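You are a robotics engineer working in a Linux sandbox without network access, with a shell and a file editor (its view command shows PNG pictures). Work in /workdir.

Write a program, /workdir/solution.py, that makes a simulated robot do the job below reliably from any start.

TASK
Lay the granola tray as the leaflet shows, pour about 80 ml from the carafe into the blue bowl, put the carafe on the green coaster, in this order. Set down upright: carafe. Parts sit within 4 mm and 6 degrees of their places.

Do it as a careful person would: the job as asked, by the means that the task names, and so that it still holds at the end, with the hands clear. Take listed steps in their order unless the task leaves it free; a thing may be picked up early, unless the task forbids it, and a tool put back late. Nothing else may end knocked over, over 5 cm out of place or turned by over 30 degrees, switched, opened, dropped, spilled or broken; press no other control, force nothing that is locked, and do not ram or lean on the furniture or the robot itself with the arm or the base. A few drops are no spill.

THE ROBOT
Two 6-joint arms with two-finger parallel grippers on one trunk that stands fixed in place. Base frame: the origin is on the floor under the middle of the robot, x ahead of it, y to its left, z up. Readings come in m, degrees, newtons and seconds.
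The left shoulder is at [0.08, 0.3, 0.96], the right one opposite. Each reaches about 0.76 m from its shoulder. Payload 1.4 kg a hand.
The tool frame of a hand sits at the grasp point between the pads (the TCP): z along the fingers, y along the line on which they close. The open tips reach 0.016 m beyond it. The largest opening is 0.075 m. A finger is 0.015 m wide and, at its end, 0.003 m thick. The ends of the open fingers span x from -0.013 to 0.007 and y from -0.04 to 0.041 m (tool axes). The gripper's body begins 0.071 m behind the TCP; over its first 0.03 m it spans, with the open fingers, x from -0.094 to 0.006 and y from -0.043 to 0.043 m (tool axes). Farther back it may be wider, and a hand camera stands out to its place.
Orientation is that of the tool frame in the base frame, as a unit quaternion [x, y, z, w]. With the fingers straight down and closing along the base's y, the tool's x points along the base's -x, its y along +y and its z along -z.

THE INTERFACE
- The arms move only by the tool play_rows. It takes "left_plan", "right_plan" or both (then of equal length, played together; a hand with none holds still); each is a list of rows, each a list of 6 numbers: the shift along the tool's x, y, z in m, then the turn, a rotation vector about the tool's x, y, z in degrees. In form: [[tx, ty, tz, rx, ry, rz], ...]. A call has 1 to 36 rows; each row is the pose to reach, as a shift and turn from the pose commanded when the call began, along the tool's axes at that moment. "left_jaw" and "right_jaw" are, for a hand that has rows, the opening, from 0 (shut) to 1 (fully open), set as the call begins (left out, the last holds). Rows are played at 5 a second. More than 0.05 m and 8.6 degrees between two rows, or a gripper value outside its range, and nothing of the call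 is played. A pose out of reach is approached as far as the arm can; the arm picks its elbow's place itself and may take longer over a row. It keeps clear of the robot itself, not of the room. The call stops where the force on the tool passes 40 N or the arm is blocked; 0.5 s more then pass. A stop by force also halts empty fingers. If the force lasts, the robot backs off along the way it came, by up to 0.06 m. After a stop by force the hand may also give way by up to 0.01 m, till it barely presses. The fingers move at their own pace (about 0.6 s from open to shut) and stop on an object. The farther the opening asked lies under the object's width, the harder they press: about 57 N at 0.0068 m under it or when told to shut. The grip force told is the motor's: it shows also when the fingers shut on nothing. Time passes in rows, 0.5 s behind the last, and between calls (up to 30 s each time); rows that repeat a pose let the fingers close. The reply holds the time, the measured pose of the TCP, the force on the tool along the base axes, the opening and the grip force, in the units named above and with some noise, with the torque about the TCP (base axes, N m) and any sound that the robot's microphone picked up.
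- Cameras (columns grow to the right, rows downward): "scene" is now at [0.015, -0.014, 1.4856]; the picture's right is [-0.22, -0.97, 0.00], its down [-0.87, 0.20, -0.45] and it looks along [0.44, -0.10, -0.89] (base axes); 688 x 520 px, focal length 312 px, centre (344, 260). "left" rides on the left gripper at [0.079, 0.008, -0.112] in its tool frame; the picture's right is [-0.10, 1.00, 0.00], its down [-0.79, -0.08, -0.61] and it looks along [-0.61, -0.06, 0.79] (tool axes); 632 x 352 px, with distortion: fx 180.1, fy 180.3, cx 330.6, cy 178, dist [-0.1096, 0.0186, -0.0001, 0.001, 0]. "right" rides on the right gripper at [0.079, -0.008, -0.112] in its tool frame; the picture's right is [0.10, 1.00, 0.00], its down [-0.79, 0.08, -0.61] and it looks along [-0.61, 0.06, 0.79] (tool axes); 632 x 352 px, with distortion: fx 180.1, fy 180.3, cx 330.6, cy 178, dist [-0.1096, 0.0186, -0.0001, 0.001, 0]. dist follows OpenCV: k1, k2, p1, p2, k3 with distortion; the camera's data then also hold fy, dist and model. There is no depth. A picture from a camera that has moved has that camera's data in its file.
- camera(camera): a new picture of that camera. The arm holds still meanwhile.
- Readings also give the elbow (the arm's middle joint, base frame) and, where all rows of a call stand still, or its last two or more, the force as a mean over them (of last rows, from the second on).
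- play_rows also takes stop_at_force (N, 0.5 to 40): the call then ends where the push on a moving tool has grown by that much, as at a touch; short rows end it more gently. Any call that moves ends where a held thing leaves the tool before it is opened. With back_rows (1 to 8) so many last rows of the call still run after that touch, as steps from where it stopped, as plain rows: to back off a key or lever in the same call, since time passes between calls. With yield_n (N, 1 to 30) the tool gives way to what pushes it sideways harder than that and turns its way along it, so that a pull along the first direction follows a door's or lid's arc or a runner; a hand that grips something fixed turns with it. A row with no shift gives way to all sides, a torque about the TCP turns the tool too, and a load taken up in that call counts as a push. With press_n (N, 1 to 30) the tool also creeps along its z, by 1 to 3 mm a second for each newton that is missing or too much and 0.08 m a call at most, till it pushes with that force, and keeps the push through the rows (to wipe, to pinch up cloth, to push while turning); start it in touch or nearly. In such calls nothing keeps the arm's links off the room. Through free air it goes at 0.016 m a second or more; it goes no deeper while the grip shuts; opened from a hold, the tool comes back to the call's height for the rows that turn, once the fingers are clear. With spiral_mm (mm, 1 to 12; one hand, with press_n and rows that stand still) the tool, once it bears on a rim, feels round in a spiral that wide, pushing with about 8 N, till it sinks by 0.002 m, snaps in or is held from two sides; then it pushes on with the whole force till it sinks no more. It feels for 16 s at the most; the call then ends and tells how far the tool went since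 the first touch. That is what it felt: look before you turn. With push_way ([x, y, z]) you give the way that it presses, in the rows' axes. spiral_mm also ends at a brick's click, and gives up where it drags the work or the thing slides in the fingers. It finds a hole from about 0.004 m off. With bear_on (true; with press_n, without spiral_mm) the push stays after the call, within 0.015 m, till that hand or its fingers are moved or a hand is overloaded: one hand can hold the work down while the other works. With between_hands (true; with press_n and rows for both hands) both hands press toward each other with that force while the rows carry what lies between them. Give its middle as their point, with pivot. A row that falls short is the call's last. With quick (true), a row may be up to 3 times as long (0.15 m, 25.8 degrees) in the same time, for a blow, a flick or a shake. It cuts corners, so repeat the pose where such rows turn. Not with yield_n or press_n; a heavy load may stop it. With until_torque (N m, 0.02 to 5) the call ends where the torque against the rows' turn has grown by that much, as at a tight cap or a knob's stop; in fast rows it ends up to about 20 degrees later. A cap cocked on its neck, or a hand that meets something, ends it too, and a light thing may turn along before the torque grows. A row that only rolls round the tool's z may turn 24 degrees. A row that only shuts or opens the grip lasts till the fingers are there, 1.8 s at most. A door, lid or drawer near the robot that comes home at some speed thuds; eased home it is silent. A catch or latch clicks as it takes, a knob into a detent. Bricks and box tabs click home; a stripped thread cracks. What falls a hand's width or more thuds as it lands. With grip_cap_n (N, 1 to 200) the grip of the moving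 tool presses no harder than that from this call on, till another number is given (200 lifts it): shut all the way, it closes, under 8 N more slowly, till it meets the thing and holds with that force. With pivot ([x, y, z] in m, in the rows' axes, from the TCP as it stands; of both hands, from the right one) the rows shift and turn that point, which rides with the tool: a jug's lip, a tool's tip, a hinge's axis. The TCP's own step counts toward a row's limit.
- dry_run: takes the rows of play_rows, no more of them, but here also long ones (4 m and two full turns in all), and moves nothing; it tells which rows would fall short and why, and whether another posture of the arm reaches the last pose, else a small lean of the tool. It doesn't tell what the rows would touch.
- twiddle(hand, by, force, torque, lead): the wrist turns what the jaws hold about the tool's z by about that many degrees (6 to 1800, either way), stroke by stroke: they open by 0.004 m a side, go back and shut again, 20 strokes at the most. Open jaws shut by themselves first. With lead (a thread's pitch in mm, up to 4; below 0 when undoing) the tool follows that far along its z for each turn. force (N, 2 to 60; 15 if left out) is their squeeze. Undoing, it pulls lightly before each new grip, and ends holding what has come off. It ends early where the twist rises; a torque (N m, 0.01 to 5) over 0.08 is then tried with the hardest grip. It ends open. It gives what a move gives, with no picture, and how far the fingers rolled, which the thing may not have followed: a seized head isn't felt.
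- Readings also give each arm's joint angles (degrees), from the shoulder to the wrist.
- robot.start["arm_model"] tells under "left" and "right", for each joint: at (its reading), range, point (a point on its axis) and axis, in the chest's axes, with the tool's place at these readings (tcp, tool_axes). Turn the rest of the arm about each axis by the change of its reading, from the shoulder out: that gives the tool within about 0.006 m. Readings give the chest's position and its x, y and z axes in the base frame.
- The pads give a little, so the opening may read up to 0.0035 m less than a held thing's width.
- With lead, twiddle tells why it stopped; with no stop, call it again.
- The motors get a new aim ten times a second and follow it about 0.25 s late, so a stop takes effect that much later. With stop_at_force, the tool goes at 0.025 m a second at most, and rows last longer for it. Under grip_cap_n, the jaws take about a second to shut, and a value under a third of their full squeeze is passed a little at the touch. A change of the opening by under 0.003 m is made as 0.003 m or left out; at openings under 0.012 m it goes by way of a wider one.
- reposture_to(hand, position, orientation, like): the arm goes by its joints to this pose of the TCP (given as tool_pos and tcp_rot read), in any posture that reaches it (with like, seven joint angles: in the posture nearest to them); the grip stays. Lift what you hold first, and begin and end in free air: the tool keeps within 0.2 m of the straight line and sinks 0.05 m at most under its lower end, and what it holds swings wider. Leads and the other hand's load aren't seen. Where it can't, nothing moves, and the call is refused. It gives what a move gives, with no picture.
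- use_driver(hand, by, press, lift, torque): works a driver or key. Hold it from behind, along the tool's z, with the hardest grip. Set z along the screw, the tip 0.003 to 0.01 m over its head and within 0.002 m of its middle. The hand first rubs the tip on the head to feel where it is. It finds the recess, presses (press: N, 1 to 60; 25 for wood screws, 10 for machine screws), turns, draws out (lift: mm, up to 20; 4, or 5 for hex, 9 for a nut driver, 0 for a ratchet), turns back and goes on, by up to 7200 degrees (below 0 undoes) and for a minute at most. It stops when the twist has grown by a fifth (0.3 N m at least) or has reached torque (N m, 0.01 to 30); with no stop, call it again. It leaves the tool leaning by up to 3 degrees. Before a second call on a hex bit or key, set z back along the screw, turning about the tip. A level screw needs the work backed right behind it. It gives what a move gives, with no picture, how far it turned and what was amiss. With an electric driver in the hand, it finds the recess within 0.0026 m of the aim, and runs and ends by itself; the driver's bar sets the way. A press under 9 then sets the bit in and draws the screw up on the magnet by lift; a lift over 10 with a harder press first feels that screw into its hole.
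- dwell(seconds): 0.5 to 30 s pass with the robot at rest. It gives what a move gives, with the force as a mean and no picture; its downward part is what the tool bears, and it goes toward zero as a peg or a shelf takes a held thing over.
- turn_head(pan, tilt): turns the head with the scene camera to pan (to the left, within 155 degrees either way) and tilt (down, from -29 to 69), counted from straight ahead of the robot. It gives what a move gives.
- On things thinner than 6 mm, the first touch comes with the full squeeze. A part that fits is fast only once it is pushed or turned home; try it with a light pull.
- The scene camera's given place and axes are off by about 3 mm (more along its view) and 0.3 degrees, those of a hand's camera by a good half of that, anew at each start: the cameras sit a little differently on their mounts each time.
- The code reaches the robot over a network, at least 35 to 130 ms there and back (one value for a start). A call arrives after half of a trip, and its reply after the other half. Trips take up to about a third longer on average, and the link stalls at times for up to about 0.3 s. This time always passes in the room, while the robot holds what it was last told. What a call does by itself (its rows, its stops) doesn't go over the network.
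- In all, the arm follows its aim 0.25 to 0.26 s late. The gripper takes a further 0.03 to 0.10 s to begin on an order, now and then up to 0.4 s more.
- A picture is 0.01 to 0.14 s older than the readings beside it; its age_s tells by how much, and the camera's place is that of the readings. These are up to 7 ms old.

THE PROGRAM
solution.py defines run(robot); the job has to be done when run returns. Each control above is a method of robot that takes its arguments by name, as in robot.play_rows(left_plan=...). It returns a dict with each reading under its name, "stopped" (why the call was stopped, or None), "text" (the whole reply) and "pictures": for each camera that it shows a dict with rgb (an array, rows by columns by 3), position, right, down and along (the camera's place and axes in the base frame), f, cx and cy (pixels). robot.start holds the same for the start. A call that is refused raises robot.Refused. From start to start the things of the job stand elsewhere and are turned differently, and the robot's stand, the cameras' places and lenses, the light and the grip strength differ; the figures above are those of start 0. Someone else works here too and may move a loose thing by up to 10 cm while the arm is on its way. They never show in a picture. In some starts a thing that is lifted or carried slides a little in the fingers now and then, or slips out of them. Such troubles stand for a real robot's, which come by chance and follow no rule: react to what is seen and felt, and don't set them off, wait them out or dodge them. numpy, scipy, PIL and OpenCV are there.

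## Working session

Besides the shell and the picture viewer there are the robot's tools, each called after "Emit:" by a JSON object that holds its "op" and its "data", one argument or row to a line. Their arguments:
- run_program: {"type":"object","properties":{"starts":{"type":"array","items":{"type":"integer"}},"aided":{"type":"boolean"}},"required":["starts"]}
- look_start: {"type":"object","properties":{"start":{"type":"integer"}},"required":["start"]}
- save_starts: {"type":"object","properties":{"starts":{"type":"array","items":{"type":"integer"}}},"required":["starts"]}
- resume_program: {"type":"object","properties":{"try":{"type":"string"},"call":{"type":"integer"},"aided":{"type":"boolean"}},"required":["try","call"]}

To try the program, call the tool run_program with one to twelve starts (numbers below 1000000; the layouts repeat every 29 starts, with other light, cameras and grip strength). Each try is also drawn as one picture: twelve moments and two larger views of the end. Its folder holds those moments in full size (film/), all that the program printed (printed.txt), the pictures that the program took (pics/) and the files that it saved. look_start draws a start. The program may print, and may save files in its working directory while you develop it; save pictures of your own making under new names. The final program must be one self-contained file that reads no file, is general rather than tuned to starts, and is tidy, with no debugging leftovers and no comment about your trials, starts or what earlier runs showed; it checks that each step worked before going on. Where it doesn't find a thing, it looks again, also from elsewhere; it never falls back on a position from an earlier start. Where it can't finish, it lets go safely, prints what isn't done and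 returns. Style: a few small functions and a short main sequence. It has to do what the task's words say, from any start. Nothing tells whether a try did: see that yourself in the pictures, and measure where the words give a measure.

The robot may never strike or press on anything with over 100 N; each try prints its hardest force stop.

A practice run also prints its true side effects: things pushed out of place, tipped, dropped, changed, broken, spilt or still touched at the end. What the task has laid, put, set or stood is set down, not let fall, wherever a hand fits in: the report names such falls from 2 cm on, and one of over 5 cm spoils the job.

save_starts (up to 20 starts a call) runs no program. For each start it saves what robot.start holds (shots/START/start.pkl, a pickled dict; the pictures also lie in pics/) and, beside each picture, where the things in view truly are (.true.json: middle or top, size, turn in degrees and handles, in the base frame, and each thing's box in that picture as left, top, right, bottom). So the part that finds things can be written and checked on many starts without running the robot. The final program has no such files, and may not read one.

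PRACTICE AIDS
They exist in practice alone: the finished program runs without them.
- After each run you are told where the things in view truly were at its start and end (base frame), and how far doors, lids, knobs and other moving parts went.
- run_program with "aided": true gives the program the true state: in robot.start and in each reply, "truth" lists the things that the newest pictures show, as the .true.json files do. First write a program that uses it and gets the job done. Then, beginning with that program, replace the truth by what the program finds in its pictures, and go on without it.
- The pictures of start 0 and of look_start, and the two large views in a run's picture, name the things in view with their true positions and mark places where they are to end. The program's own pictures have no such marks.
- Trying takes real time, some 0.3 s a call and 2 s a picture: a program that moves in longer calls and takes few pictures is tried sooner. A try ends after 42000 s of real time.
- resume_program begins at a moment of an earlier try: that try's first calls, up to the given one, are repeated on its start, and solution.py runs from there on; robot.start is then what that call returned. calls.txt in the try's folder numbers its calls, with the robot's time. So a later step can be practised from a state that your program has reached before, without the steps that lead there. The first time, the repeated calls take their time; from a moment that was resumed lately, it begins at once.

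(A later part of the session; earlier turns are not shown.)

```bash
cd /workdir/dev; cat parts/60_table.py parts/70_handle.py
```

```text
# ---------------------------------------------------------------- the table

ROUGH, NUDGED, DRAGGED = spread(10, 2, 1, 6), spread(1, 0.2, 0.2, 1), spread(1.5, 0, 0, 0.5)
WIDE_STANCES, STEEP_STANCES = ((36, 0, 360), (48, 35, 310), (40, -35, 320)), ((18, 30, 230), (18, -30, 230))


class Table:
    """The robot, and what it knows of the things before it."""

    def __init__(self, robot):
        self.robot, self.belief = robot, Belief()
        self.arms = [Arm(robot, self.belief, side) for side in ("left", "right")]
        self.head_error = self.belief.add(spread(3, 5, 0.3, 0.3))
        self.things = [Thing(self.belief, kind) for kind in (TRAY, LEAFLET, BOWL, SPOON, POT, CARAFE, *[CLUSTER] * 3)]
        self.tray, self.leaflet, self.bowl, self.spoon, self.pot, self.carafe, *self.clusters = self.things
        self.first_level, self.poured = None, 0

    def others(self, thing=None):
        return [other for other in self.things if other is not thing and other.anchor is not None]

    def laid(self):
        return [thing for thing in self.things if thing.holder is self.tray]

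    def obstacles(self, but=None):
        return np.vstack([np.zeros((0, 3))] + [other.points() for other in self.others(but)])

    def see(self, view, thing):
        """Fits a thing to a picture, as far as the things before it let it show."""
        eye = view.pose()[:3, 3]
        nearer = [other for other in self.others(thing) if other.kind.grips is not None and
                  (thing is self.tray or other.distance(eye) < thing.distance(eye))]
        hidden = view.covered([outline for other in nearer for outline in other.pieces()])
        if thing.kind is CLUSTER and thing.distance(self.bowl.pose()[:3, 3]) < 50 * MM:
            wall = view.covered(self.bowl.pieces()) & ~view.covered([carry(self.bowl.pose(), lathe((57, 48)))])
            hidden = wall | view.covered([other.points() for other in nearer if other is not self.bowl])
        return view.without(hidden).fit(thing)

    def spot(self, view, thing, doubt):
        """Fits a thing where it is believed to be, and failing that with more doubt."""
        seen = self.see(view, thing)
        if seen is False:
            thing.loosen(doubt)
            seen = self.see(view, thing)
        return seen

    def bearings(self, view, but=None):
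        """Fits the tray, and the bowl once it stands on it. Tells whether the tray was seen."""
        seen = self.see(view, self.tray)
        if self.bowl in self.laid() and self.bowl is not but:
            self.see(view, self.bowl)
        return seen

    def head_view(self, pan, tilt):
        for arm in self.arms:
            self.park(arm)
        self.robot.turn_head(pan=pan, tilt=tilt)
        picture = self.robot.camera(camera="scene")["pictures"]["scene"]
        return View(picture, self.belief, lambda state: camera_pose(picture) @ as_pose(state[self.head_error]),
                    self.head_error)

    def hand_view(self, arm, point, stance):
        self.travel(arm, viewpoint(arm, point, stance, self.obstacles()))
        return arm.look()

    def travel(self, arm, tool):
        arm.glide(*route(arm, tool, gripper(arm.opening), self.obstacles()), pace=35 * MM)

    def park(self, arm):
        if norm(arm.joints - arm.parking) > rad(12):
            self.travel(arm, arm.pose(joints=arm.parking))

    def take_turn(self, arm):
        """Gets the other arm out of the way. An arm's first turn begins with some looks at the tray."""
        for other in self.arms:
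            if other is not arm:
                self.park(other)
        if not arm.calibrated:
            views = (self.hand_view(arm, self.tray.pose()[:3, 3], stance) for stance in WIDE_STANCES)
            arm.calibrated = sum(bool(self.see(view, self.tray)) for view in views) > 1
        if not arm.calibrated:
            raise Trouble(f"the {arm.side} hand does not see the tray")


def seek(table, view, cast, thing, known):
    """Searches a picture for a thing, near its last place if it has one and apart from the known things."""
    kind, loose, new = thing.kind, thing.kind.grips is not None, thing.anchor is None
    spots = area(0.15, 0.95, -0.8, 0.7, START_HEIGHT if loose else TABLE)
    near = {"cluster": table.bowl, "pot": table.spoon, "carafe": table.pot}.get(kind.name) if new else thing
    away = norm(spots - near.pose()[:3, 3], axis=2) if near in table.others() else np.full(spots.shape[:2], 0.2)
    favour = 0.1 * (away < 15 * MM) * (kind is CLUSTER) - (away > 0.3)
    if loose:
        x, y, _ = np.moveaxis(carry(inv(table.leaflet.pose()), spots), -1, 0)
        favour -= (x > -0.02) & (np.abs(y) < 0.3)
        x, y, _ = np.moveaxis(carry(inv(table.tray.pose()), spots), -1, 0)
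        spots[(np.abs(x) < 0.15) & (np.abs(y) < 0.115), Z] = TABLE + FLOOR + 2 * MM
    small = [piece for other in known if other.kind in (SPOON, POT, CLUSTER) for piece in other.pieces()]
    hidden = cv2.dilate(view.covered(small).astype(np.uint8), np.ones((3, 3))) > 0
    score, at = search(view.without(hidden), kind, cast, spots, favour)
    if score < kind.least:
        return False
    untouched = new or thing.origin is None and thing.distance(at[:3, 3]) < 15 * MM
    thing.put(at, spread(12, 0, 0, 4) if not loose else spread(10, 0.7, 0.3, 6) if untouched else ROUGH)
    table.see(view, thing)
    return True


def lookouts(table, needed):
    """Pictures of the table: from the head, and from the hands over the needed thing's last place and all about."""
    def closely():
        arm = min(table.arms, key=lambda arm: needed.distance(arm.base))
        table.take_turn(arm)
        return table.hand_view(arm, needed.pose()[:3, 3], (18, 0, 260))

    if needed.kind is CLUSTER and needed.origin is not None and needed.holder is None:
        yield closely()
    for pan, tilt in ((0, 62), (-20, 54), (20, 54)):
        yield table.head_view(pan, tilt)
    if needed in table.others():
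        yield closely()
    for arm in table.arms if table.tray in table.others() else ():
        table.take_turn(arm)
        for share, turn in itertools.product((1.3, 0.4), (25, -25)):
            yield table.hand_view(arm, np.array([0.52, share * arm.base[Y], TABLE]), (30, turn, 340))


def survey(table, needed):
    """Finds the things that are not laid yet, and looks from elsewhere until it has those of the needed kind."""
    known = table.laid()
    for view in lookouts(table, needed):
        top = view.pixels(area(0.25, 0.75, -0.7, 0.55, TABLE))
        cast = np.median(view.sample(view.tone, top)[view.sample(view.free, top) > 0.99], 0)
        for thing in table.things:
            stayed = thing in table.others() and (thing is table.leaflet or thing is table.tray and table.see(view, thing))
            if thing not in known and (stayed or seek(table, view, cast, thing, known)):
                known.append(thing)
            if thing not in known and thing.kind.grips is None:
                break
        missing = [thing for thing in table.things
                   if thing not in known and (thing.kind in (TRAY, needed.kind) or thing.anchor is None)]
        if not missing:
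            return
    raise Trouble("not found: " + ", ".join(thing.kind.name for thing in missing))


# ---------------------------------------------------------------- handling

def hand_with(arm, thing):
    return gripper(arm.opening) + [carry(thing.within(arm), thing.kind.solid)]


def holds(arm, thing):
    return arm.opening > 1.5 * MM and abs(arm.opening - thing.kind.width) < 7 * MM


def check_hold(table, arm, thing):
    """Looks how the thing lies in the fingers, and gives the picture."""
    view = arm.look()
    thing.loosen(spread(*thing.kind.play))
    if table.spot(view, thing, spread(5, 8, 10, 10)) is False or not holds(arm, thing):
        raise Trouble(f"the {thing.kind.name} is no longer seen in the fingers")
    return view


def pick(table, arm, thing, grip):
    kind = thing.kind
    table.take_turn(arm)
    arm.jaw(kind.opening + 10 * MM)
    table.travel(arm, hover(thing.pose() @ grip))
    for share, opening in ((0.5, kind.opening + 10 * MM), (0, kind.opening)):
        view = arm.look()
        table.bearings(view, but=thing)
        if table.spot(view, thing, ROUGH * share) is False:
            raise Trouble(f"the {kind.name} is not where it was")
        arm.jaw(opening)
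        arm.move(hover(thing.pose() @ grip, share))
        arm.settle(hover(thing.pose() @ grip, share), spread(1.5, 2, 2.5, 2.5))
    table.see(arm.look(), thing)
    arm.settle(thing.pose() @ grip, spread(1.5, 1.2, 2.5, 2.5))
    thing.origin = thing.pose()
    arm.jaw(0, grip_cap_n=kind.squeeze)
    if not holds(arm, thing):
        raise Trouble(f"the fingers missed the {kind.name}")
    thing.loosen(spread(*kind.play) * (1.3, 1.3, 0.2, 1, 1, 1.3))
    table.see(arm.look(), thing)
    thing.put(thing.pose(), spread(*kind.play), arm)
    arm.bear(kind.weight * thing.within(arm) @ np.r_[kind.solid.mean(0), 1])
    arm.move(shift(z=25 * MM) @ arm.pose(), pace=12 * MM)
    check_hold(table, arm, thing)


def bring(table, arm, thing, at):
    held, pieces = thing.within(arm), hand_with(arm, thing)
    tool = at @ inv(held)
    tool[Z, 3] += lift_over(tool[None], pieces, table.obstacles(thing), 8 * MM)[0]
    arm.glide(*route(arm, tool, pieces, table.obstacles(thing), held), pace=18 * MM)


def release(arm, thing, support):
    thing.put(levelled(thing.pose(), thing.pose()[Z, 3]), spread(2, 1.5, 0.5, 3), support)
    arm.bear(np.zeros(4))
    arm.jaw(thing.kind.opening)
    arm.move(hover(arm.pose(), 0.5), pace=12 * MM)
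    arm.move(hover(arm.pose(), 0.5))


def look_over(table, arm, point):
    """Looks down on what is laid, from two sides. What should show there and does not counts as not laid."""
    table.tray.loosen(DRAGGED)
    verdicts = {thing: [] for thing in table.laid()}
    for thing in verdicts:
        thing.loosen(NUDGED)
    for stance in STEEP_STANCES:
        view = table.hand_view(arm, point, stance)
        if not table.spot(view, table.tray, 4 * DRAGGED):
            raise Trouble("the tray is not where it was")
        for thing, seen in verdicts.items():
            seen.append(table.spot(view, thing, 3 * NUDGED) if thing.distance(point) < 0.1 else None)
    for thing, seen in verdicts.items():
        if False in seen and True not in seen:
            print(f"the {thing.kind.name} is not where it was set down")
            thing.put(thing.pose(), ROUGH)


def set_down(table, arm, thing, place):
    """Sets the held thing on a place in the tray's frame, and looks where it has come to stand."""
    target = lambda height: shift(z=height) @ table.tray.pose() @ place
    bring(table, arm, thing, target(30 * MM))
    if not table.bearings(check_hold(table, arm, thing)):
        raise Trouble("the tray is not where it was")
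    for height in (26 * MM, 9 * MM, -0.5 * MM):
        arm.move(target(height) @ inv(thing.within(arm)), pace=10 * MM)
        view = arm.look()
        table.bearings(view)
        thing.loosen(0.3 * spread(*thing.kind.play))
        table.see(view, thing)
        arm.settle(target(height), spread(1, 2.5, 2, 1.2 if thing.kind is SPOON else 6), thing.within(arm))
    release(arm, thing, table.tray)
    look_over(table, arm, thing.pose()[:3, 3])


def shift_to(table, thing, place):
    """One leg of a thing's way to its place."""
    kind, goal = thing.kind, table.tray.pose() @ place
    cost, arm, grip, target = first_leg(table.arms, kind, [thing.pose(), goal], table.obstacles(thing))
    if cost > 6:
        rests = [table.tray.pose() @ rest for rest in kind.rests]
        cost, arm, grip, target = first_leg(table.arms, kind, [thing.pose(), *rests, goal], table.obstacles(thing))
    if cost == np.inf:
        raise Trouble(f"the {kind.name} is out of reach")
    place = inv(table.tray.pose()) @ target
    pick(table, arm, thing, grip)
    set_down(table, arm, thing, place)


def let_go(table, thing):
    """After a trouble: puts back what a hand still holds, and lifts the open hands."""
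    for arm in table.arms:
        if thing.holder is arm:
            if holds(arm, thing):
                bring(table, arm, thing, shift(z=20 * MM) @ thing.origin)
                with suppress(Trouble):
                    arm.move(thing.origin @ inv(thing.within(arm)), pace=8 * MM)
            thing.put(levelled((thing.pose() + thing.origin) / 2, START_HEIGHT), ROUGH)
            arm.bear(np.zeros(4))
        if arm.opening < thing.kind.opening - 3 * MM:
            arm.jaw(thing.kind.opening)
        if arm.pose()[Z, 3] < TABLE + 0.12:
            arm.move(hover(arm.pose()), pace=12 * MM)
    if thing in table.others():
        thing.put(thing.pose(), ROUGH)


def persist(table, thing, step, done):
    """Repeats a step with a thing until it is done, each time after a look at the table."""
    for _ in range(9):
        if done():
            return
        try:
            if thing.holder in table.arms:
                let_go(table, thing)
            survey(table, thing)
            step()
        except Trouble as trouble:
            print(f"{trouble}; looking again")
            with suppress(Trouble):
                let_go(table, thing)
    raise Trouble(f"it did not work with the {thing.kind.name}")


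def shifted(table, thing, place):
    """A cluster's place goes half the way that the bowl is off its own."""
    if thing.kind is not CLUSTER:
        return place
    return shift(*gap(BOWL_PLACE, table.bowl.within(table.tray))[:2] / 2) @ place


def in_place(table, thing, place, tolerance):
    """Whether a thing is laid within a tolerance in mm and, unless it is round, about as many degrees."""
    if thing not in table.laid():
        return False
    way = gap(shifted(table, thing, place), thing.within(table.tray))
    return norm(way[:2]) < tolerance * MM and (thing.kind.headings is None or abs(deg(way[5])) < 1.2 * tolerance)


def lay(table, thing, place, tolerance):
    persist(table, thing, lambda: shift_to(table, thing, shifted(table, thing, place)),
            lambda: in_place(table, thing, place, tolerance))
```

```bash
cd /workdir/dev; cat parts/80_pour.py parts/90_main.py; cat full.txt; cat build.sh
```

```text
# ---------------------------------------------------------------- pouring

PORTION, NEAR_ENOUGH, ML_PER_METRE = 80, 8, 1780
# The level of the milk that stays in the carafe, against the tilt that it has had.
LEVELS, TILTS = MM * np.array([10, 14.5, 21.5, 31, 42.5, 54, 64, 71, 79]), rad([94, 90, 86, 82, 78, 74, 70, 66, 60])
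HEIGHTS = MM * np.arange(10, 96, 0.5)


def milk_line(view, carafe):
    """For each height in the carafe, how much of an edge runs level round its near side and its far side."""
    at = carafe.pose()
    eye, up = (inv(at) @ view.pose())[:3, 3], at[Z, :3]
    arcs = np.arctan2(eye[Y], eye[X]) + rad(np.linspace((-55, 130), (55, 230), 30).T.ravel())
    radius = np.interp(HEIGHTS, MM * np.array([75, 95]), MM * np.array([24, 18]))[:, None]
    x, y = radius * np.cos(arcs), radius * np.sin(arcs)
    surfaces = np.stack([x, y, HEIGHTS[:, None] - (up[X] * x + up[Y] * y) / up[Z]], -1)
    below, above = (view.sample(view.tone, view.pixels(carry(at @ shift(z=z), surfaces))) for z in (-MM, MM))
    step = uniform_filter1d((above - below).reshape(-1, 2, 30, 3), 11, axis=2) * (1, 2, 2)
    near, far = np.tanh(norm(step, axis=3) / 0.12).mean(2).T
    return near, np.where(HEIGHTS < eye @ up / up[Z] - 8 * MM, far, near)


def milk_level(lines, low, high):
    """The height between two bounds where the pictures show the surface. Below it the near side is plain."""
    near, far = gaussian_filter1d(np.mean(lines, 0), 1, axis=1)
    clutter = np.r_[np.zeros(8), np.cumsum(np.maximum(near - 0.3, 0))[:-8]] / 20
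    scores = (near + far - clutter) * (low < HEIGHTS) * (HEIGHTS < high)
    return HEIGHTS[scores.argmax()]


def tip(table, arm, plan, tilt, speed):
    """Tilts the carafe about its lip, as low over the bowl as it can go; the speed is in degrees a second."""
    carafe, start = table.carafe, slant(table.carafe.pose())
    tilts = np.linspace(start, tilt, int(5 * abs(deg(tilt - start)) / speed) + 2)
    tools = tipped(table.bowl.pose(), *plan, tilts) @ inv(carafe.within(arm))
    lift = lift_over(tools, hand_with(arm, carafe), table.obstacles(carafe), 8 * MM)
    arm.follow(arm.joints_for(shift(z=lift) @ tools))


def look_while_tipped(table, arm, plan, tilt):
    tip(table, arm, plan, rad(tilt), 22)
    view = check_hold(table, arm, table.carafe)
    table.bearings(view)
    return view


def gauge(table, arm, plan, tilts):
    """Looks at the milk from some tilts short of pouring."""
    return [milk_line(look_while_tipped(table, arm, plan, tilt), table.carafe) for tilt in tilts]


def pour(table, arm):
    """Tilts the carafe as far as leaves the right level in it, reads the level, and tops up if need be."""
    carafe, extra = table.carafe, 0
    _, *plan = pour_plan(arm, inv(carafe.within(arm)), table.bowl.pose(), table.obstacles(carafe))
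    lines = [milk_line(arm.look(), carafe)]
    bring(table, arm, carafe, tipped(table.bowl.pose(), *plan, 0))
    level = milk_level(lines + gauge(table, arm, plan, [2]), 0 if table.first_level else 45 * MM, 1)
    table.first_level = table.first_level or level
    goal = table.first_level - PORTION / ML_PER_METRE
    for _ in range(3):
        table.poured = (table.first_level - level) * ML_PER_METRE
        if table.poured > PORTION - NEAR_ENOUGH:
            return
        tilt = min(np.interp(goal + 1.5 * MM, LEVELS, TILTS) + extra, rad(96))
        look_while_tipped(table, arm, plan, 45)
        tip(table, arm, plan, tilt, 8)
        table.robot.dwell(seconds=3)
        table.see(arm.look(), table.tray)
        level = milk_level(gauge(table, arm, plan, [10, 0]), 0, level + 3 * MM)
        extra = tilt - np.interp(level, LEVELS, TILTS)
        print("levels", table.first_level, level, deg(tilt))
    table.poured = (table.first_level - level) * ML_PER_METRE


def serve(table):
    """Takes the carafe with a grip that suits the bowl and the coaster too, pours, and sets it down."""
    carafe, obstacles, options = table.carafe, table.obstacles(table.carafe), []
    for arm in table.arms:
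        takes, sides = grip_costs(arm, CARAFE, carafe.pose(), obstacles)
        leaves, ends = grip_costs(arm, CARAFE, table.tray.pose() @ COASTER, obstacles)
        pours = [pour_plan(arm, grip, table.bowl.pose(), obstacles)[0] for grip in CARAFE.grips]
        options += zip(takes + pours + leaves, itertools.repeat(arm), CARAFE.grips, sides, ends)
    cost, arm, grip, side, end = min(options, key=lambda option: option[0])
    print("serve", cost, arm.side)
    if cost > 12 and carafe.holder is None:
        return shift_to(table, carafe, CARAFE.rests[0])
    carafe.put(carafe.pose() @ side, ROUGH)
    pick(table, arm, carafe, grip)
    pour(table, arm)
    set_down(table, arm, carafe, COASTER @ end)


# ---------------------------------------------------------------- the job

def lay_tray(table):
    survey(table, table.bowl)
    far_first = sorted(CLUSTER_PLACES, key=lambda place: -norm((table.tray.pose() @ place)[:2, 3] - (0.06, 0.1)))
    parts = [(table.bowl, BOWL_PLACE), *zip(table.clusters[::-1], far_first),
             (table.spoon, SPOON_PLACE), (table.pot, POT_PLACE)]
    for _ in range(2 * len(parts)):
        left = [part for part in parts if not in_place(table, *part, 3)]
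        if not left:
            return
        lay(table, *left[0], 2.4)
    raise Trouble("the parts do not stay in their places")


def pour_milk(table):
    persist(table, table.carafe, lambda: serve(table), lambda: table.poured > PORTION - NEAR_ENOUGH)
    print(f"{table.poured:.0f} ml poured")


def leave_carafe(table):
    lay(table, table.carafe, COASTER, 4)


def run(robot):
    table = Table(robot)
    steps = [("lay the tray", lay_tray), ("pour the milk", pour_milk), ("put the carafe on the coaster", leave_carafe)]
    try:
        while steps:
            steps[0][1](table)
            steps.pop(0)
    except Trouble as trouble:
        print(f"Not done: {', '.join(name for name, _ in steps)} ({trouble})")
    for arm in table.arms:
        with suppress(Trouble):
            table.park(arm)
import sys; sys.path.insert(0,'/workdir/dev')
import importlib.util
spec=importlib.util.spec_from_file_location('mytrace','/workdir/dev/spy.py'); tr=importlib.util.module_from_spec(spec); spec.loader.exec_module(tr)
from sol import *
S=tr.sol
def run(robot): tr.go(robot,main)
def main(robot): S.run(robot)
#!/bin/bash
cat /workdir/dev/parts/*.py > /workdir/dev/sol.py
```

```bash
cd /workdir/dev; cat spy.py ed.py score.py rel.py lo.py moved.py; ls /workdir /workdir/runs 2>/dev/null | head -80
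```

```text
"""logging round the program: every call, every fit with the truth beside it"""
import sys,pickle,traceback; sys.path.insert(0,'/workdir/dev')
import numpy as np, sol
from rec import Rec
def snapshot(T,v,th):
    who=T.arms+T.things
    return dict(mean=T.belief.mean.copy(),cov=T.belief.cov.astype(np.float32),arms=[(a.joints.copy(),a.opening) for a in T.arms],
        things=[(t.anchor,None if t.holder is None else who.index(t.holder)) for t in T.things],i=T.things.index(th))
def freeze(T):
    who=T.arms+T.things
    return dict(mean=T.belief.mean.copy(),cov=T.belief.cov.copy(),arms=[{k:v for k,v in a.__dict__.items() if k not in('robot','belief')} for a in T.arms],
        things=[(t.anchor,None if t.holder is None else who.index(t.holder)) for t in T.things],extra={k:v for k,v in T.__dict__.items() if isinstance(v,(float,int,np.ndarray))})
def thaw(R,run,call):
    """the table as it was at a checkpoint of an earlier run"""
    import glob; d=sorted(glob.glob(f'/workdir/runs/{run}*'))[-1]; start,marks=pickle.load(open(d+'/marks.pkl','rb')); n=marks[call]
    now=R.start; R.start=start; R.log[0]=('start',None,start); T=sol.Table(R); who=T.arms+T.things; T.belief.mean,T.belief.cov=n['mean'],n['cov']
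    for a,s in zip(T.arms,n['arms']): a.__dict__.update(s)
    for t,(a,h) in zip(T.things,n['things']): t.anchor,t.holder=a,None if h is None else who[h]
    T.__dict__.update(n.get('extra',{})); R.offset=call; return T
def wrap(robot):
    R=Rec(robot); R.fits=[]; R.events=[]; R.marks={}; R.offset=0
    fit=sol.View.fit
    def spy(v,th,*a,**k):
        sol.View.debug=None; before=th.pose(); T=R.table; snap=snapshot(T,v,th); ok=fit(v,th,*a,**k)
        R.fits.append(dict(snap=snap,call=max(i for i,x in enumerate(R.log) if x[0]=='camera'),name=th.kind.name,ok=ok,before=before,pose=th.pose(),cam=v.pose(),debug=sol.View.debug,
            held=isinstance(th.holder,sol.Arm),tray=T.tray.pose() if T else None,sd=np.sqrt(np.diag(th.belief.cov)[th.error]),tools=[a.pose() for a in T.arms] if T else None))
        return ok
    sol.View.fit=spy
    init=sol.Table.__init__
    def made(s,*a,**k): init(s,*a,**k); R.table=s
    sol.Table.__init__=made
    def log(name):
        f=getattr(sol,name)
        def g(*a,**k):
            import copy; R.marks[R.offset+len(R.log)-1]=copy.deepcopy(freeze(R.table))
            R.events.append((len(R.log)-1,name,[x.kind.name if isinstance(x,sol.Thing) else x.side if isinstance(x,sol.Arm) else x for x in a if not isinstance(x,sol.Table)]))
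            try: return f(*a,**k)
            except sol.Trouble as e: R.events.append((len(R.log)-1,'TROUBLE '+name,str(e))); raise
        setattr(sol,name,g)
    settle=sol.Arm.settle
    def settled(a,target,tol,point=np.eye(4)):
        n=len(R.log); g0=sol.gap(a.pose()@point,target); settle(a,target,tol,point)
        R.events.append((len(R.log)-1,'settle',dict(n=len(R.log)-n,g0=g0,g1=sol.gap(a.pose()@point,target),tol=tol,side=a.side)))
    sol.Arm.settle=settled
    sol.mark=lambda:print('mark',R.offset+len(R.log)-1)
    for n in ('mark','survey','pick','set_down','release','lay','pour','serve','look_over','let_go'): log(n)
    return R
def go(robot,main):
    R=wrap(robot)
    try: main(R)
    except Exception: e=sys.exc_info(); print('EXC',repr(e[1]),[(f.name,f.lineno) for f in traceback.extract_tb(e[2]) if 'sol' in f.filename][-3:])
    finally:
        for n,k,r in R.log:
            if n not in ('camera','start'): r.pop('pictures',None)
        R.save(); pickle.dump((R.start,R.marks),open('marks.pkl','wb')); pickle.dump((R.fits,R.events),open('fits.pkl','wb'))
def sub(f,a,b):
    f='/workdir/dev/parts/'+f if '/' not in f else f
    import glob; f=glob.glob(f+'*')[0] if not f.endswith('.py') else f
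    s=open(f).read(); assert s.count(a)==1,(f,a,s.count(a)); open(f,'w').write(s.replace(a,b))
"""true errors of the laid parts, from the last truth in the log"""
from an import *
PL={'bowl':[BOWL_PLACE],'cluster':CLUSTER_PLACES,'spoon':[SPOON_PLACE],'syrup':[POT_PLACE],'carafe':[COASTER]}
def state(L,upto=None):
    out={}; T0=None
    for i,(n,k,r) in enumerate(L[:upto]):
        tr=r.get('truth') or []
        for t in tr:
            if 'bamboo' in t['name']: T0=shift(*t['centre'][:2],.74)@spin(Z,rad(t['yaw']))
        for t in tr:
            for nm,ps in PL.items():
                if nm in t['name'] and 'centre' in t and T0 is not None:
                    c=(inv(T0)@[*t['centre'],1])[:3]; j=int(np.argmin([norm(c[:2]-p[:2,3]) for p in ps])); e=(c-ps[j][:3,3])*1e3
                    if nm=='cluster' and norm(e[:2])>16: continue
                    out[nm,j]=(e,(t['yaw']-deg(heading(T0@ps[j]))+180)%360-180,t['tilt'],i)
    return out
def line(o): return ' '.join('%s(%.0f,%.0f)%s%s%s'%(n[:2],*e[:2],'y%.0f'%y if n=='spoon' else '','t%.0f'%t if t>2 else '','!' if norm(e[:2])>3.3 else '') for (n,j),(e,y,t,i) in sorted(o.items()))
if __name__=='__main__':
  for run in sys.argv[1:]:
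    for d in sorted(glob.glob(f'/workdir/runs/{run}*'),key=lambda d:int(d.split('start')[-1])):
        L,F,E=load(d.split('/')[-1]+'/'); print(d.split('/')[-1],len(L),line(state(L)),'| picks',''.join(r[0][0].upper()+r[1][:2]+' ' for c,n,r in E if n=='pick'))
        for c,n,r in E:
            if n in('TROUBLE pick','TROUBLE set_down','TROUBLE pour','TROUBLE survey','TROUBLE let_go'): print('     ',c,n[8:],r[:110])
        for c,n,r in E:
            if n=='pour':
                i=[i for i,x in enumerate(L) if i>c and x[0]=='dwell' and x[1]['seconds']==3]
                for i in i[:1]:
                    f=[f for f in F if f['call']>i][0]; held=[g for g in F if g['call']<i and g['name']=='carafe'][-1]; s=int(r[0]=='right')
                    P=f['tools'][s]@inv(held['tools'][s])@held['pose']; print('      pour at',i,'believed %.1f'%deg(slant(P)),'true',[t['tilt'] for t in L[f['call']][2]['truth'] if t['name']=='carafe'],'at45 %.1f/%.0f'%err(L,held)[2:],'before',line({k:v for k,v in state(L,c).items() if k[0]=='cluster'}))
"""after each release: true error of the place, error of the belief at release and after the look (tray frame, mm)"""
from an import *
from score import PL,state
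rows=[]
for run in sys.argv[1:]:
  for d in sorted(glob.glob(f'/workdir/runs/{run}*')):
    L,F,E=load(d.split('/')[-1]+'/'); out=[]
    for c,n,r in E:
        if n!='release': continue
        fs=[f for f in F if f['call']>c and f['name']==r[1]]
        if not fs: continue
        f=fs[0]; tr=L[f['call']][2]['truth']; T0=[t for k in range(f['call']+1) for t in L[k][2].get('truth') or [] if 'bamboo' in t['name']][-1]; T0=shift(*T0['centre'][:2],.74)@spin(Z,rad(T0['yaw']))
        B=inv(f['tray'])@f['pose']; b=mid(r[1],B); ts=[(inv(T0)@[*t['centre'],1])[:3] for t in tr if TN[r[1]] in t['name'] and 'centre' in t]
        if not ts: continue
        t=min(ts,key=lambda t:norm(t-b)); p=min(PL[{'pot':'syrup'}.get(r[1],r[1])],key=lambda p:norm(p[:2,3]-t[:2]))[:3,3]
        if norm((p-t)[:2])>.012: continue
        eye=(inv(f['tray'])@f['cam'])[:3,3]-b; u=eye[:2]/norm(eye[:2]); Q=np.array([u,(-u[1],u[0])]); b0=mid(r[1],inv(f['tray'])@f['before'])
        rows.append((r[1],*(Q@(t-p)[:2]*1e3),*(Q@(b0-t)[:2]*1e3),*(Q@(b-t)[:2]*1e3),(b-t)[2]*1e3,*((t-p)[:2]*1e3)))
        out.append('%d%s%s t%s b%s%s'%(c,r[0][0].upper(),r[1][:2],(Q@(t-p)[:2]*1e3).round(1),(Q@(b-t)[:2]*1e3).round(1),'' if f['ok'] else 'F'))
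    if len(sys.argv)<4: print(d.split('/')[-1],' | '.join(out).replace('  ',' '))
print('toward camera, across: true place error | belief error before look | after look, z | true error in tray frame')
for n in TN:
    a=np.array([r[1:] for r in rows if r[0]==n])
    if len(a): print(n,len(a),'mean',a.mean(0),'sd',a.std(0))
"""belief errors (tray frame, mm) after each look_over, and how the truth lies"""
from an import *
from score import PL
def tray_true(L,c):
    t=[t for k in range(c+1) for t in L[k][2].get('truth') or [] if 'bamboo' in t['name']][-1]; return shift(*t['centre'][:2],.74)@spin(Z,rad(t['yaw']))
def errs(L,T,c):
    out=[]; T0=tray_true(L,c); tr=L[c][2]['truth']
    for th in T.laid():
        n=th.kind.name; b=mid(n,th.within(T.tray)); ts=[(inv(T0)@[*t['centre'],1])[:3] for t in tr if TN[n] in t['name'] and 'centre' in t]
        if ts:
            t=min(ts,key=lambda t:norm(t-b))
            if norm(t-b)<.012: out.append((n,(b-t)*1e3))
    return out
def replay(L,F,c):
    """redo a look_over from its first snapshot"""
    fs=[f for f in F if f['call']>c]; calls=sorted({f['call'] for f in fs})[:2]; T=None
    for k in calls:
        f=[f for f in fs if f['call']==k][0]; side=L[k][1]['camera']
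        if side=='scene': break
        if T is None: T,v,_=restore(L,f)
        else:
            a=T.arms[side=='right']; T.robot.r=L[k][2]; q=f['snap']['arms'][side=='right'][0]; a.note(forward(a.base,q)); v=a.look()
        T.spot(v,T.tray,4*DRAGGED)
        for th in T.laid():
            if th.kind.name in [g['name'] for g in fs if g['call']==k]: T.spot(v,th,3*NUDGED)
        last=k
    return T,last,v
if __name__=='__main__':
  A={}
  for run in sys.argv[1:]:
    for d in sorted(glob.glob(f'/workdir/runs/{run}*')):
        L,F,E=load(d.split('/')[-1]+'/'); out=[]
        for c,n,r in [e for e in E if e[1]=='look_over'][:9]:
            T,k,v=replay(L,F,c); e=errs(L,T,k); eye=(inv(T.tray.pose())@v.pose())[:2,3]
            out.append('%d%s '%(k,r[0][0])+' '.join('%s%+.1f%+.1f'%(n[0],*x[:2]) for n,x in e if n in('bowl','cluster')))
            for n,x in e: A.setdefault(n,[]).append(x)
        print(d.split('/')[-1],' | '.join(out))
  for n,x in A.items(): print(n,len(x),np.mean(x,0),np.std(x,0))
"""when things moved while not held"""
from an import *
for run in sys.argv[1:]:
  for d in sorted(glob.glob(f'/workdir/runs/{run}*')):
    L,F,E=load(d.split('/')[-1]+'/'); last={}; out=[]
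    for i,(n,k,r) in enumerate(L):
        ev=[e for e in E if e[0]<i and e[1] in('pick','set_down','release','survey','pour','let_go','look_over')]; ev=ev[-1] if ev else (0,'',[])
        for t in r.get('truth') or []:
            nm=[k for k,v in TN.items() if v in t['name']]
            if nm and nm[0]!='cluster' and 'centre' in t:
                nm=nm[0]; c=np.array(t['centre'])
                if nm in last and norm((c-last[nm][0])[:2])>.0013:
                    mine=[e for e in E if last[nm][1]-40<e[0]<i and e[1] in('pick','set_down','release','pour') and (nm in [x for x in e[2] if isinstance(x,str)] or e[1]=='pour' and nm=='carafe')]
                    if not mine: out.append('%s %d-%d %s %s%s'%(nm,last[nm][1],i,((c-last[nm][0])[:2]*1e3).round(),ev[1],ev[2][:2]))
                last[nm]=c,i
    print(d.split('/')[-1],' | '.join(out))
/workdir:
dev
pics
runs
shots
solution.py
start0

/workdir/runs:
003_start6
004_start0
005_start7
006_start2
006_start4
007_start10
008_start5
009_start0
009_start1
009_start11
009_start14
009_start18
009_start3
009_start6
009_start9
010_start14
011_start18
012_start18
013_start18
014_start15
015_start15
016_start15
017_start15
018_start15
019_start15
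020_start15
021_start0
021_start1
021_start3
022_start1
022_start2
022_start3
022_start4
023_start0
023_start1
023_start2
023_start5
```

```bash
cd /workdir/dev; cat an.py; cat kfit3.py | head -120; cat lagstat.py
```

```text
"""an.py RUN [name] [from to]: list the fits; an.py RUN show call[:name] ...: draw them"""
import sys,pickle,glob; sys.path.insert(0,'/workdir/dev')
from sol import *
import util as U
np.set_printoptions(precision=1,suppress=True,linewidth=200)
TN={'tray':'bamboo','bowl':'bowl','cluster':'cluster','spoon':'spoon','pot':'syrup','carafe':'carafe'}
KS={K.name:K for K in (TRAY,BOWL,CLUSTER,SPOON,POT,CARAFE,LEAFLET)}
def load(run):
    d=sorted(glob.glob(f'/workdir/runs/{run}'+'*'*(run[-1]!='/')))[-1]; L=pickle.load(open(d+'/log.pkl','rb')); F,E=pickle.load(open(d+'/fits.pkl','rb'))
    for f in F:
        while L[f['call']][0]!='camera': f['call']-=1
    return L,F,E
def mid(name,T): return (T@[0,0,{'tray':.01,'bowl':.024,'cluster':.0115,'spoon':.011,'pot':.022,'carafe':.056}[name],1])[:3]
def err(L,f):
    tr=L[f['call']][2].get('truth'); 
    if not tr: return None
    T0=[t for t in tr+L[0][2]['truth'] if 'bamboo' in t['name']][0]; T0=shift(*T0['centre'][:2],.74)@spin(Z,rad(T0['yaw']))
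    P=T0@inv(f['tray'])@f['pose'] if f['name']!='tray' else f['pose']; c=mid(f['name'],P); ts=[t for t in tr if TN[f['name']] in t['name'] and 'centre' in t]
    if not ts: return None
    t=min(ts,key=lambda t:norm(c-t['centre'])); return (c-t['centre'])*1e3,(deg(heading(P))-t['yaw']+180)%360-180,deg(slant(P)),t['tilt']
class Fake:
    def __init__(s,L,c): s.start=L[0][2]; s.r=L[c][2]
    def camera(s,camera): return s.r
    def turn_head(s,**k): pass
    def dwell(s,**k): pass
def restore(L,f):
    T=Table(Fake(L,f['call'])); n=f['snap']; who=T.arms+T.things; side=L[f['call']][1]['camera']
    for a,(q,o) in zip(T.arms,n['arms']): a.joints,a.opening=q,o
    for t,(a,h) in zip(T.things,n['things']): t.anchor,t.holder=a,None if h is None else who[h]
    if side!='scene': a=T.arms[side=='right']; a.read=lambda r:forward(a.base,a.joints)
    T.belief.mean=n['mean'].copy(); v=T.head_view() if side=='scene' else T.arms[side=='right'].look()
    T.belief.mean,T.belief.cov=n['mean'].copy(),n['cov'].astype(float)
    return T,v,T.things[n['i']]
def refit(L,f):
    T,v,th=restore(L,f); View.debug=None; ok=T.see(v,th)
    return dict(f,ok=ok,pose=th.pose(),cam=v.pose(),tray=T.tray.pose(),debug=View.debug)
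def picture(L,f,S=2,crop=True):
    p=list(L[f['call']][2]['pictures'].values())[0]; v=View(p,Belief(),lambda s:f['cam'],[]); im=U.big(p,S,0.75); K=KS[f['name']]
    for T,col in ((f['before'],(0,0,255)),(f['pose'],(255,0,0))):
        uv=np.vstack([v.pixels(v.silhouette(carry(T,o.points),f['cam'])[0]) for o in K.outlines]); U.dots(im,uv,S,col,1)
    d=f['debug']
    if d: r=d['rows']; U.dots(im,r[d['good']>.3,5:7],S,(0,255,255),1); U.dots(im,r[(d['good']<=.3)&(r[:,7]>.3),5:7],S,(255,0,255),1)
    if crop and len(uv):
        c=(uv.min(0)+uv.max(0))/2; h=min(max(np.ptp(uv,axis=0).max()/2+20,40),200)*S
        im=cv2.resize(cv2.getRectSubPix(im,(int(2*h),int(2*h)),tuple((c+.5)*S)),(400,400),interpolation=cv2.INTER_AREA)
    cv2.putText(im,'%d %s %s'%(f['call'],f['name'],f['ok']),(5,20),0,.6,(255,255,255),2); return im
if __name__=='__main__':
    L,F,E=load(sys.argv[1]); a=sys.argv[2:]; again=lambda f:f
    if a and a[0]=='re': a=a[1:]; again=lambda f:refit(L,f)
    if a and a[0] in('show','full'):
        ims=[]; import os; os.system('rm -f /workdir/dev/a.png')
        for x in a[1:]:
            c,_,n=x.partition(':'); fs=[f for f in F if f['call']<=int(c) and (f['name']==n if n else f['name']!='tray')]
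            ims+=[picture(L,again(fs[-1]),4,True) if a[0]=='show' else picture(L,again(fs[-1]),2,False)]
        cv2.imwrite('/workdir/dev/a.png',U.mont(ims,min(4,len(ims)) if a[0]=='show' else min(2,len(ims)),1 if a[0]=='show' or len(ims)==1 else .7)); sys.exit()
    names=a[0].split(',') if a else TN; lo,hi=(int(a[1]),int(a[2])) if len(a)>2 else (0,9999); out=[]
    for f in F:
        if f['name'] in names and lo<=f['call']<=hi:
            f=again(f); d=f['debug']; e=err(L,f)
            out.append((f['call'],'%d %s%s %s %s'%(f['call'],f['name'][:4],'*'*f['held'],'%d/%d'%(d['good'].sum(),len(d['good'])) if d else '-','' if f['ok'] else 'FAIL')+(' %s'%e[0]+(' y%.1f'%e[1] if f['name'] in('tray','spoon') else '')+(' t%.0f/%.0f'%e[2:] if max(e[2:])>1 else '') if e and (f['name']!='tray' or f['call']<8) else '')))
    out+=[(c+.5,'== %s %s'%(n,[x for x in r if isinstance(x,str)] if not isinstance(r,str) else r)) for c,n,r in E if lo<=c<=hi and n not in('lay','settle') and (n[:7]!='TROUBLE' or n[8:] not in('lay',))]
    print(' | '.join(t for _,t in sorted(out,key=lambda x:x[0])).replace('| ==','\n=='))

def settles(E,lo=0,hi=9999):
    for c,n,r in E:
        if n=='settle' and lo<=c<=hi: print(c,r['side'][0],r['n'],np.r_[r['g0'][:3]*1e3,deg(r['g0'][3:])],'->',np.r_[r['g1'][:3]*1e3,deg(r['g1'][3:])])
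"""joint fit: arm terms, lens terms and the tray's shape"""
from kfit import *
import scipy.linalg as sl
S=load_sets(sys.argv[1:]); D=[design(ps) for n,ps in S]
exec(open('kfit2.py').read().split('def traycols')[1].split('TC=')[0].join(['def traycols','']))
TC=[traycols(n,ps) for n,ps in S]
names=['top+x','top-x','top+y','top-y','topz','bot+x','bot-x','bot+y','bot-y','cx','cy','cr','cz']
def shape_moves(P,num):
    M=np.zeros((len(P),3,len(names))); box=num==0; top=np.clip(P[:,2]/.02,0,1); hx=.15; hy=.115
    for k,(ax,sg,h) in enumerate(((0,1,hx),(0,-1,hx),(1,1,hy),(1,-1,hy))):
        on=box*(sg*P[:,ax]>h-.0015); M[:,ax,k]=sg*on*top; M[:,ax,5+k]=sg*on*(1-top)
    M[:,2,4]=box*top; co=num==1; M[:,0,9]=co; M[:,1,10]=co; M[:,:2,11]=co[:,None]*(P[:,:2]-(-.1,-.065))/.04; M[:,2,12]=co; return M
def picture_terms(p):
    v=View.__new__(View); v.focal,v.centre,v.lens=[np.array(x,float) for x in p['lens']]; r=p['rows'].astype(float); P,n,e,num=r[:,:3],r[:,3:5],r[:,5:7],r[:,9]; cam=p['cam']; M=p['mount']
    f=lambda P=P,cam=cam:(v.pixels(P,cam)*n).sum(1); f0=f(); y=(e*n).sum(1)-f0
    Jt=np.stack([f(cam=cam@inv(M)@as_pose(1e-6*d)@M)-f0 for d in np.eye(6)],1)/1e-6
    Mv=shape_moves(P,num); Js=np.stack([f(P+1e-6*Mv[...,k])-f0 for k in range(len(names))],1)/1e-6
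    uv=v.pixels(P,cam)-v.centre; r2=((uv/v.focal)**2).sum(1)
    Jl=np.c_[(uv*n).sum(1),n,(uv*n).sum(1)*r2,uv[:,1]*n[:,1]]
    sw=num[:,None]==np.arange(2); A=np.c_[Jt,sw,Js,Jl,y]*np.sqrt(r[:,7:8]*.3)/.35
    return A.T@A,len(y)*.3
PT=[[picture_terms(p) for p in ps] for n,ps in S]; ns=len(names)
def solve(shape,lens,grav=0,tilt=.01,flex=spread(.3,.3,.05,.05)):
    Hs=np.zeros((ns+1,ns+1)); keep=[]
    for d,tc,pts in zip(D,TC,PT):
        r,J,W,x,sig,Fe=d; sig=sig.copy(); sig[9:11]=rad(tilt)
        JJ=np.concatenate([J,J[:,:,:6]*Fe['lash'][:,None],J[:,:,1:5]*Fe['grav'][:,None,1:5],tc[0]],2); s=np.r_[np.array([.01,3,3,.01,.005])*lens+1e-9,sig,np.full(6,.01),np.full(4,grav+1e-9),tc[1]]; m=len(s)
        H=np.zeros((m+ns+1,m+ns+1)); x0=np.r_[np.zeros(5),x,np.zeros(m-23)]
        loc=[]
        for i,(G,n) in enumerate(pts):   # local: flex6, swell2 ; global: lens5, arm, shape, rhs
            B=np.zeros((8+ns+5+1,8+m+ns+1)); B[:8,:8]=np.eye(8); B[:6,13:8+m]=JJ[i]; B[:6,-1]=r[i]; B[8:8+ns,8+m:-1]=np.eye(ns); B[8+ns:-1,8:13]=np.eye(5); B[-1,-1]=1
            K=B.T@G@B; K[:8,:8]+=np.diag(np.r_[flex,.3,.3]**-2.); Kl=K[8:,8:]-K[8:,:8]@np.linalg.solve(K[:8,:8],K[:8,8:]); H+=Kl; loc.append((Kl,G[-1,-1]-G[-1,:8]@np.linalg.solve(G[:8,:8]+np.diag([1]*6+[11]*2),G[:8,-1])))
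        Pm=np.zeros((m,m+ns+1)); Pm[:,:m]=np.diag(1/s); Pm[:,-1]=-x0/s; H+=Pm.T@Pm
        Z_=np.linalg.solve(H[:m,:m],H[:m,m:]); Hs+=H[m:,m:]-H[m:,:m]@Z_; keep.append((Z_,x0,loc))
    sh=np.linalg.solve(Hs[:-1,:-1]+np.eye(ns)/(shape+1e-9)**2,Hs[:-1,-1]); out=[]; chi=[]
    for Z_,x0,loc in keep:
        p=Z_@np.r_[-sh,1]; w=np.r_[p,sh,-1]; out.append((p+x0)[:33]); each=np.array([w@K@w-c for K,c in loc])/6; chi.append(each.mean()); EACH.append(each)
    return sh,np.array(out),np.array(chi)
np.set_printoptions(precision=2); EACH=[]
for label,k in [('none',(0,0)),('shape',(.002,0)),('lens',(0,1)),('both',(.002,1)),('both+tilt',(.002,1,0,1)),('both+grav',(.002,1,.3))]:
    sh,P,chi=solve(*k); print(label,chi)
    if k[0]: print('   ',' '.join('%s %.1f'%(n,v*1e3) for n,v in zip(names,sh)))
    if label=='both': print((P[:,:5]*[100,1,1,100,100]).T)
    if label=='both+tilt': print(deg(P[:,14:16]).T)
print('lash',deg(P[:,23:29].mean(0)),deg(P[:,23:29].std(0)),'grav',deg(P[:,29:33].mean(0)),deg(P[:,29:33].std(0)))

for (n,ps),e in zip(S,EACH[-len(S):]): print(n,' '.join('%d:%.0f'%(p['call'],c) for p,c in zip(ps,e) if c>4))
"""per call: command joints (with sag), readings; saved compactly"""
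from an import *
def trace(L):
    T=Table(Fake(L,0)); out={'left':[], 'right':[]}; cmd={a.side:a.command for a in T.arms}
    for i,(n,k,r) in enumerate(L):
        if n!='play_rows': continue
        for a in T.arms:
            if a.side+'_plan' in k:
                rows=np.array(k[a.side+'_plan'])*np.repeat([1,rad(1)],3); C=np.array([cmd[a.side]@as_pose(x) for x in rows]); q=inverse(a.base,a.read(r))
                cmd[a.side]=a.read(r) if r['stopped'] or 'out of reach' in r['text'] else C[-1]
                out[a.side].append((i,inverse(a.base,C),q,r[a.side+'_opening'],r[a.side+'_ft_force']))
    return out,[a.base for a in T.arms]
if __name__=='__main__':
  for run in sys.argv[1:]:
    for d in sorted(glob.glob(f'/workdir/runs/{run}*')):
        L,F,E=load(d.split('/')[-1]+'/'); out,bases=trace(L); pickle.dump((out,bases,[(c,n,r) for c,n,r in E if n in('settle','pick','release','set_down')]),open(d+'/trace.pkl','wb'))
        for s,tr in out.items():
            dq=deg(np.diff([t[2] for t in tr],axis=0)); lag=deg(np.array([t[1][-1]-t[2] for t in tr[1:]])); empty=np.array([t[3]>.03 and not .042<t[3]<.054 for t in tr[1:]])
            print(d.split('/')[-1],s[0],' '.join('%+.2f/%+.2f~%.2f'%(np.median(lag[(dq[:,j]>.3)&empty,j]),np.median(lag[(dq[:,j]<-.3)&empty,j]),1.48*np.median(abs(lag[(dq[:,j]>.3)&empty,j]-np.median(lag[(dq[:,j]>.3)&empty,j])))) for j in range(6)))
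```

```bash
cd /workdir/dev; cat kfit.py; cat pnp.py | head -40; cat ../runs/023_start5/printed.txt | head -20
```

```text
"""which terms explain the arms' errors"""
from an import *
from scipy.optimize import least_squares
def load_sets(runs):
    S=[]
    for run in runs:
        for d in sorted(glob.glob(f'/workdir/runs/{run}*')):
            P=pickle.load(open(d+'/pnp.pkl','rb')); tr=pickle.load(open(d+'/trace.pkl','rb'))[0]
            for side in('left','right'):
                ps=[p for p in P if p['side']==side and np.sqrt(np.diag(p['cov'])[:3]).max()<.0021 and p['good']>.7*p['strong'] and p['call']<(780 if 'start1' in d and '023' in d else 9999) and not set(p['held'])-{'cluster','spoon'}]
                keep=[]
                for p in ps:
                    if not keep or norm(p['q']-keep[-1]['q'])>rad(6): keep.append(p)
                for p in keep:
                    t=[x for x in tr[side] if x[0]<p['call']][-1]; p['lead']=t[1][-1]-t[2]
                if len(keep)>8: S.append((d.split('/')[-1]+side[0],keep))
    return S
def torque(base,q,pt):
    e=(forward(base,q[:,None]+1e-4*np.eye(7,6))@np.r_[pt,1])[...,2]; return (e[:,:6]-e[:,6:])/1e-4
def feats(ps):
    q=np.array([p['q'] for p in ps]); b=ps[0]['base']; lead=np.array([p['lead'] for p in ps])
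    hand=torque(b,q,[-.044,0,-.11]); 
    return q,dict(grav=hand,lash=np.clip(lead/FRICTION_LAG,-1,1),gain=q-q.mean(0),sin=np.sin(q),cos=np.cos(q),sin2=np.sin(2*q),cos2=np.cos(2*q))
def design(ps):
    """residual and columns, linearised about the fitted zero-offset model"""
    q,Fe=feats(ps); b=ps[0]['base']; M=ps[0]['mount']; obs=np.array([p['T0']@p['cam']@inv(M) for p in ps])
    W=np.array([np.linalg.cholesky(inv(.5*p['cov']+np.diag(spread(.4,.4,.06,.06)**2))).T for p in ps])
    def model(x,dq=0): return as_pose(x[6:12])@forward(b,q+x[:6]+dq)@as_pose(x[12:18])
    def res(x,dq=0):
        D=inv(model(x,dq))@obs; return np.c_[D[:,:3,3],Rotation.from_matrix(D[:,:3,:3]).as_rotvec()]
    sig=np.r_[rad([3,3,3,5,5,5]),spread(10,10,.01,1),spread(1.5,1.5,.2,.2)]
    x=least_squares(lambda x:np.r_[np.einsum('nij,nj->ni',W,res(x)).ravel(),x/sig],np.zeros(18),x_scale=sig).x
    r=res(x); J=np.stack([(r-res(x+1e-6*e))/1e-6 for e in np.eye(18)],-1)
    return r,J,W,x,sig,Fe
if __name__=='__main__':
    S=load_sets(sys.argv[1:]); D=[design(ps) for n,ps in S]
    def solve(d,extra,tilt=.01):
        r,J,W,x,sig,Fe=d; sig=sig.copy(); sig[9:11]=rad(tilt); cols=[J]; ss=[sig]
        for name,js,s in extra: cols.append(J[:,:,js]*Fe[name][:,None,js]); ss.append(np.full(len(js),s))
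        A=(W@np.concatenate(cols,2)).reshape(len(r)*6,-1); y=np.einsum('nij,nj->ni',W,r).ravel(); s=np.concatenate(ss); x0=np.r_[x,np.zeros(len(s)-18)]
        p=np.linalg.solve(A.T@A+np.diag(s**-2.),A.T@y-x0/s**2); return ((y-A@p)**2).mean(),p+x0
    al=list(range(6)); np.set_printoptions(precision=2)
    print([(n,len(p)) for n,p in S])
    for name,extra,tilt in [('base',[],.01),('tilt',[],1),('grav',[('grav',al[1:],.3)],.01),('lash',[('lash',al,.01)],.01),('gain',[('gain',al,.05)],.01),('harm',[('sin',al,.03),('cos',al,.03)],.01),('harm2',[('sin2',al,.02),('cos2',al,.02)],.01),('g+l',[('grav',al[1:],.3),('lash',al,.01)],.01),('gain+l',[('gain',al,.05),('lash',al,.01)],.01)]:
        R=[solve(d,extra,tilt) for d in D]; print(name,np.array([r[0] for r in R]))
        if name in('grav','lash','gain','g+l'): print('   mean',deg(np.mean([r[1][18:] for r in R],0)),'sd',deg(np.std([r[1][18:] for r in R],0)))
"""camera pose from the tray alone, for each hand picture; saved to pnp.pkl"""
from an import *
from lo import tray_true
for run in sys.argv[1:]:
  for d in sorted(glob.glob(f'/workdir/runs/{run}*')):
    L,F,E=load(d.split('/')[-1]+'/'); out=[]; done=set()
    for f in F:
        c=f['call']; side=L[c][1]['camera']
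        if f['name']!='tray' or side=='scene' or c in done or not f['ok']: continue
        done.add(c); T,v,th=restore(L,f); a=T.arms[side=='right']; B=T.belief; before=inv(f['tray'])@f['cam']
        B.cov*=0; B.forget(a.flex,spread(6,6,1.5,1.5),keep=1); B.cov[a.flex,a.flex]=spread(6,6,1.5,1.5)**2; prior=B.cov.copy()
        ok=T.see(v,th); dbg=View.debug
        if not ok: continue
        B.cov=prior.copy(); T.see(v,th); B.cov=prior; ok=T.see(v,th); dbg=View.debug
        prev=[x for x in L[:c] if x[0]=='play_rows' and side+'_plan' in x[1]][-2:]
        qs=[inverse(a.base,a.read(x[2])) if 0 else inverse(a.base,pose(Rotation.from_quat(x[2][side+'_tcp_rot']),x[2][side+'_tool_pos'])) for x in prev]
        out.append(dict(rows=dbg['rows'][dbg['good']>.3].astype(np.float32),lens=(v.focal,v.centre,v.lens),call=c,side=side,q=a.joints,cam=inv(T.tray.pose())@v.pose(),belief=before,cov=B.cov[np.ix_(a.flex,a.flex)].copy(),good=dbg['good'].sum(),strong=dbg['rows'][:,7].sum(),n=len(dbg['rows']),
            T0=tray_true(L,c),mount=a.mount,base=a.base,held=[t.kind.name for t in T.things if t.holder is a],force=prev[-1][2][side+'_ft_force'],rms=np.sqrt((dbg['good']*dbg['miss']**2).sum()/dbg['good'].sum()),swell=dbg['swell']))
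    pickle.dump(out,open(d+'/pnp.pkl','wb')); print(d,len(out))
serve 0.8048794508011554 right
levels 0.07 0.035 83.87108219988173
levels 0.07 0.0275 87.13346874758956
76 ml poured
```

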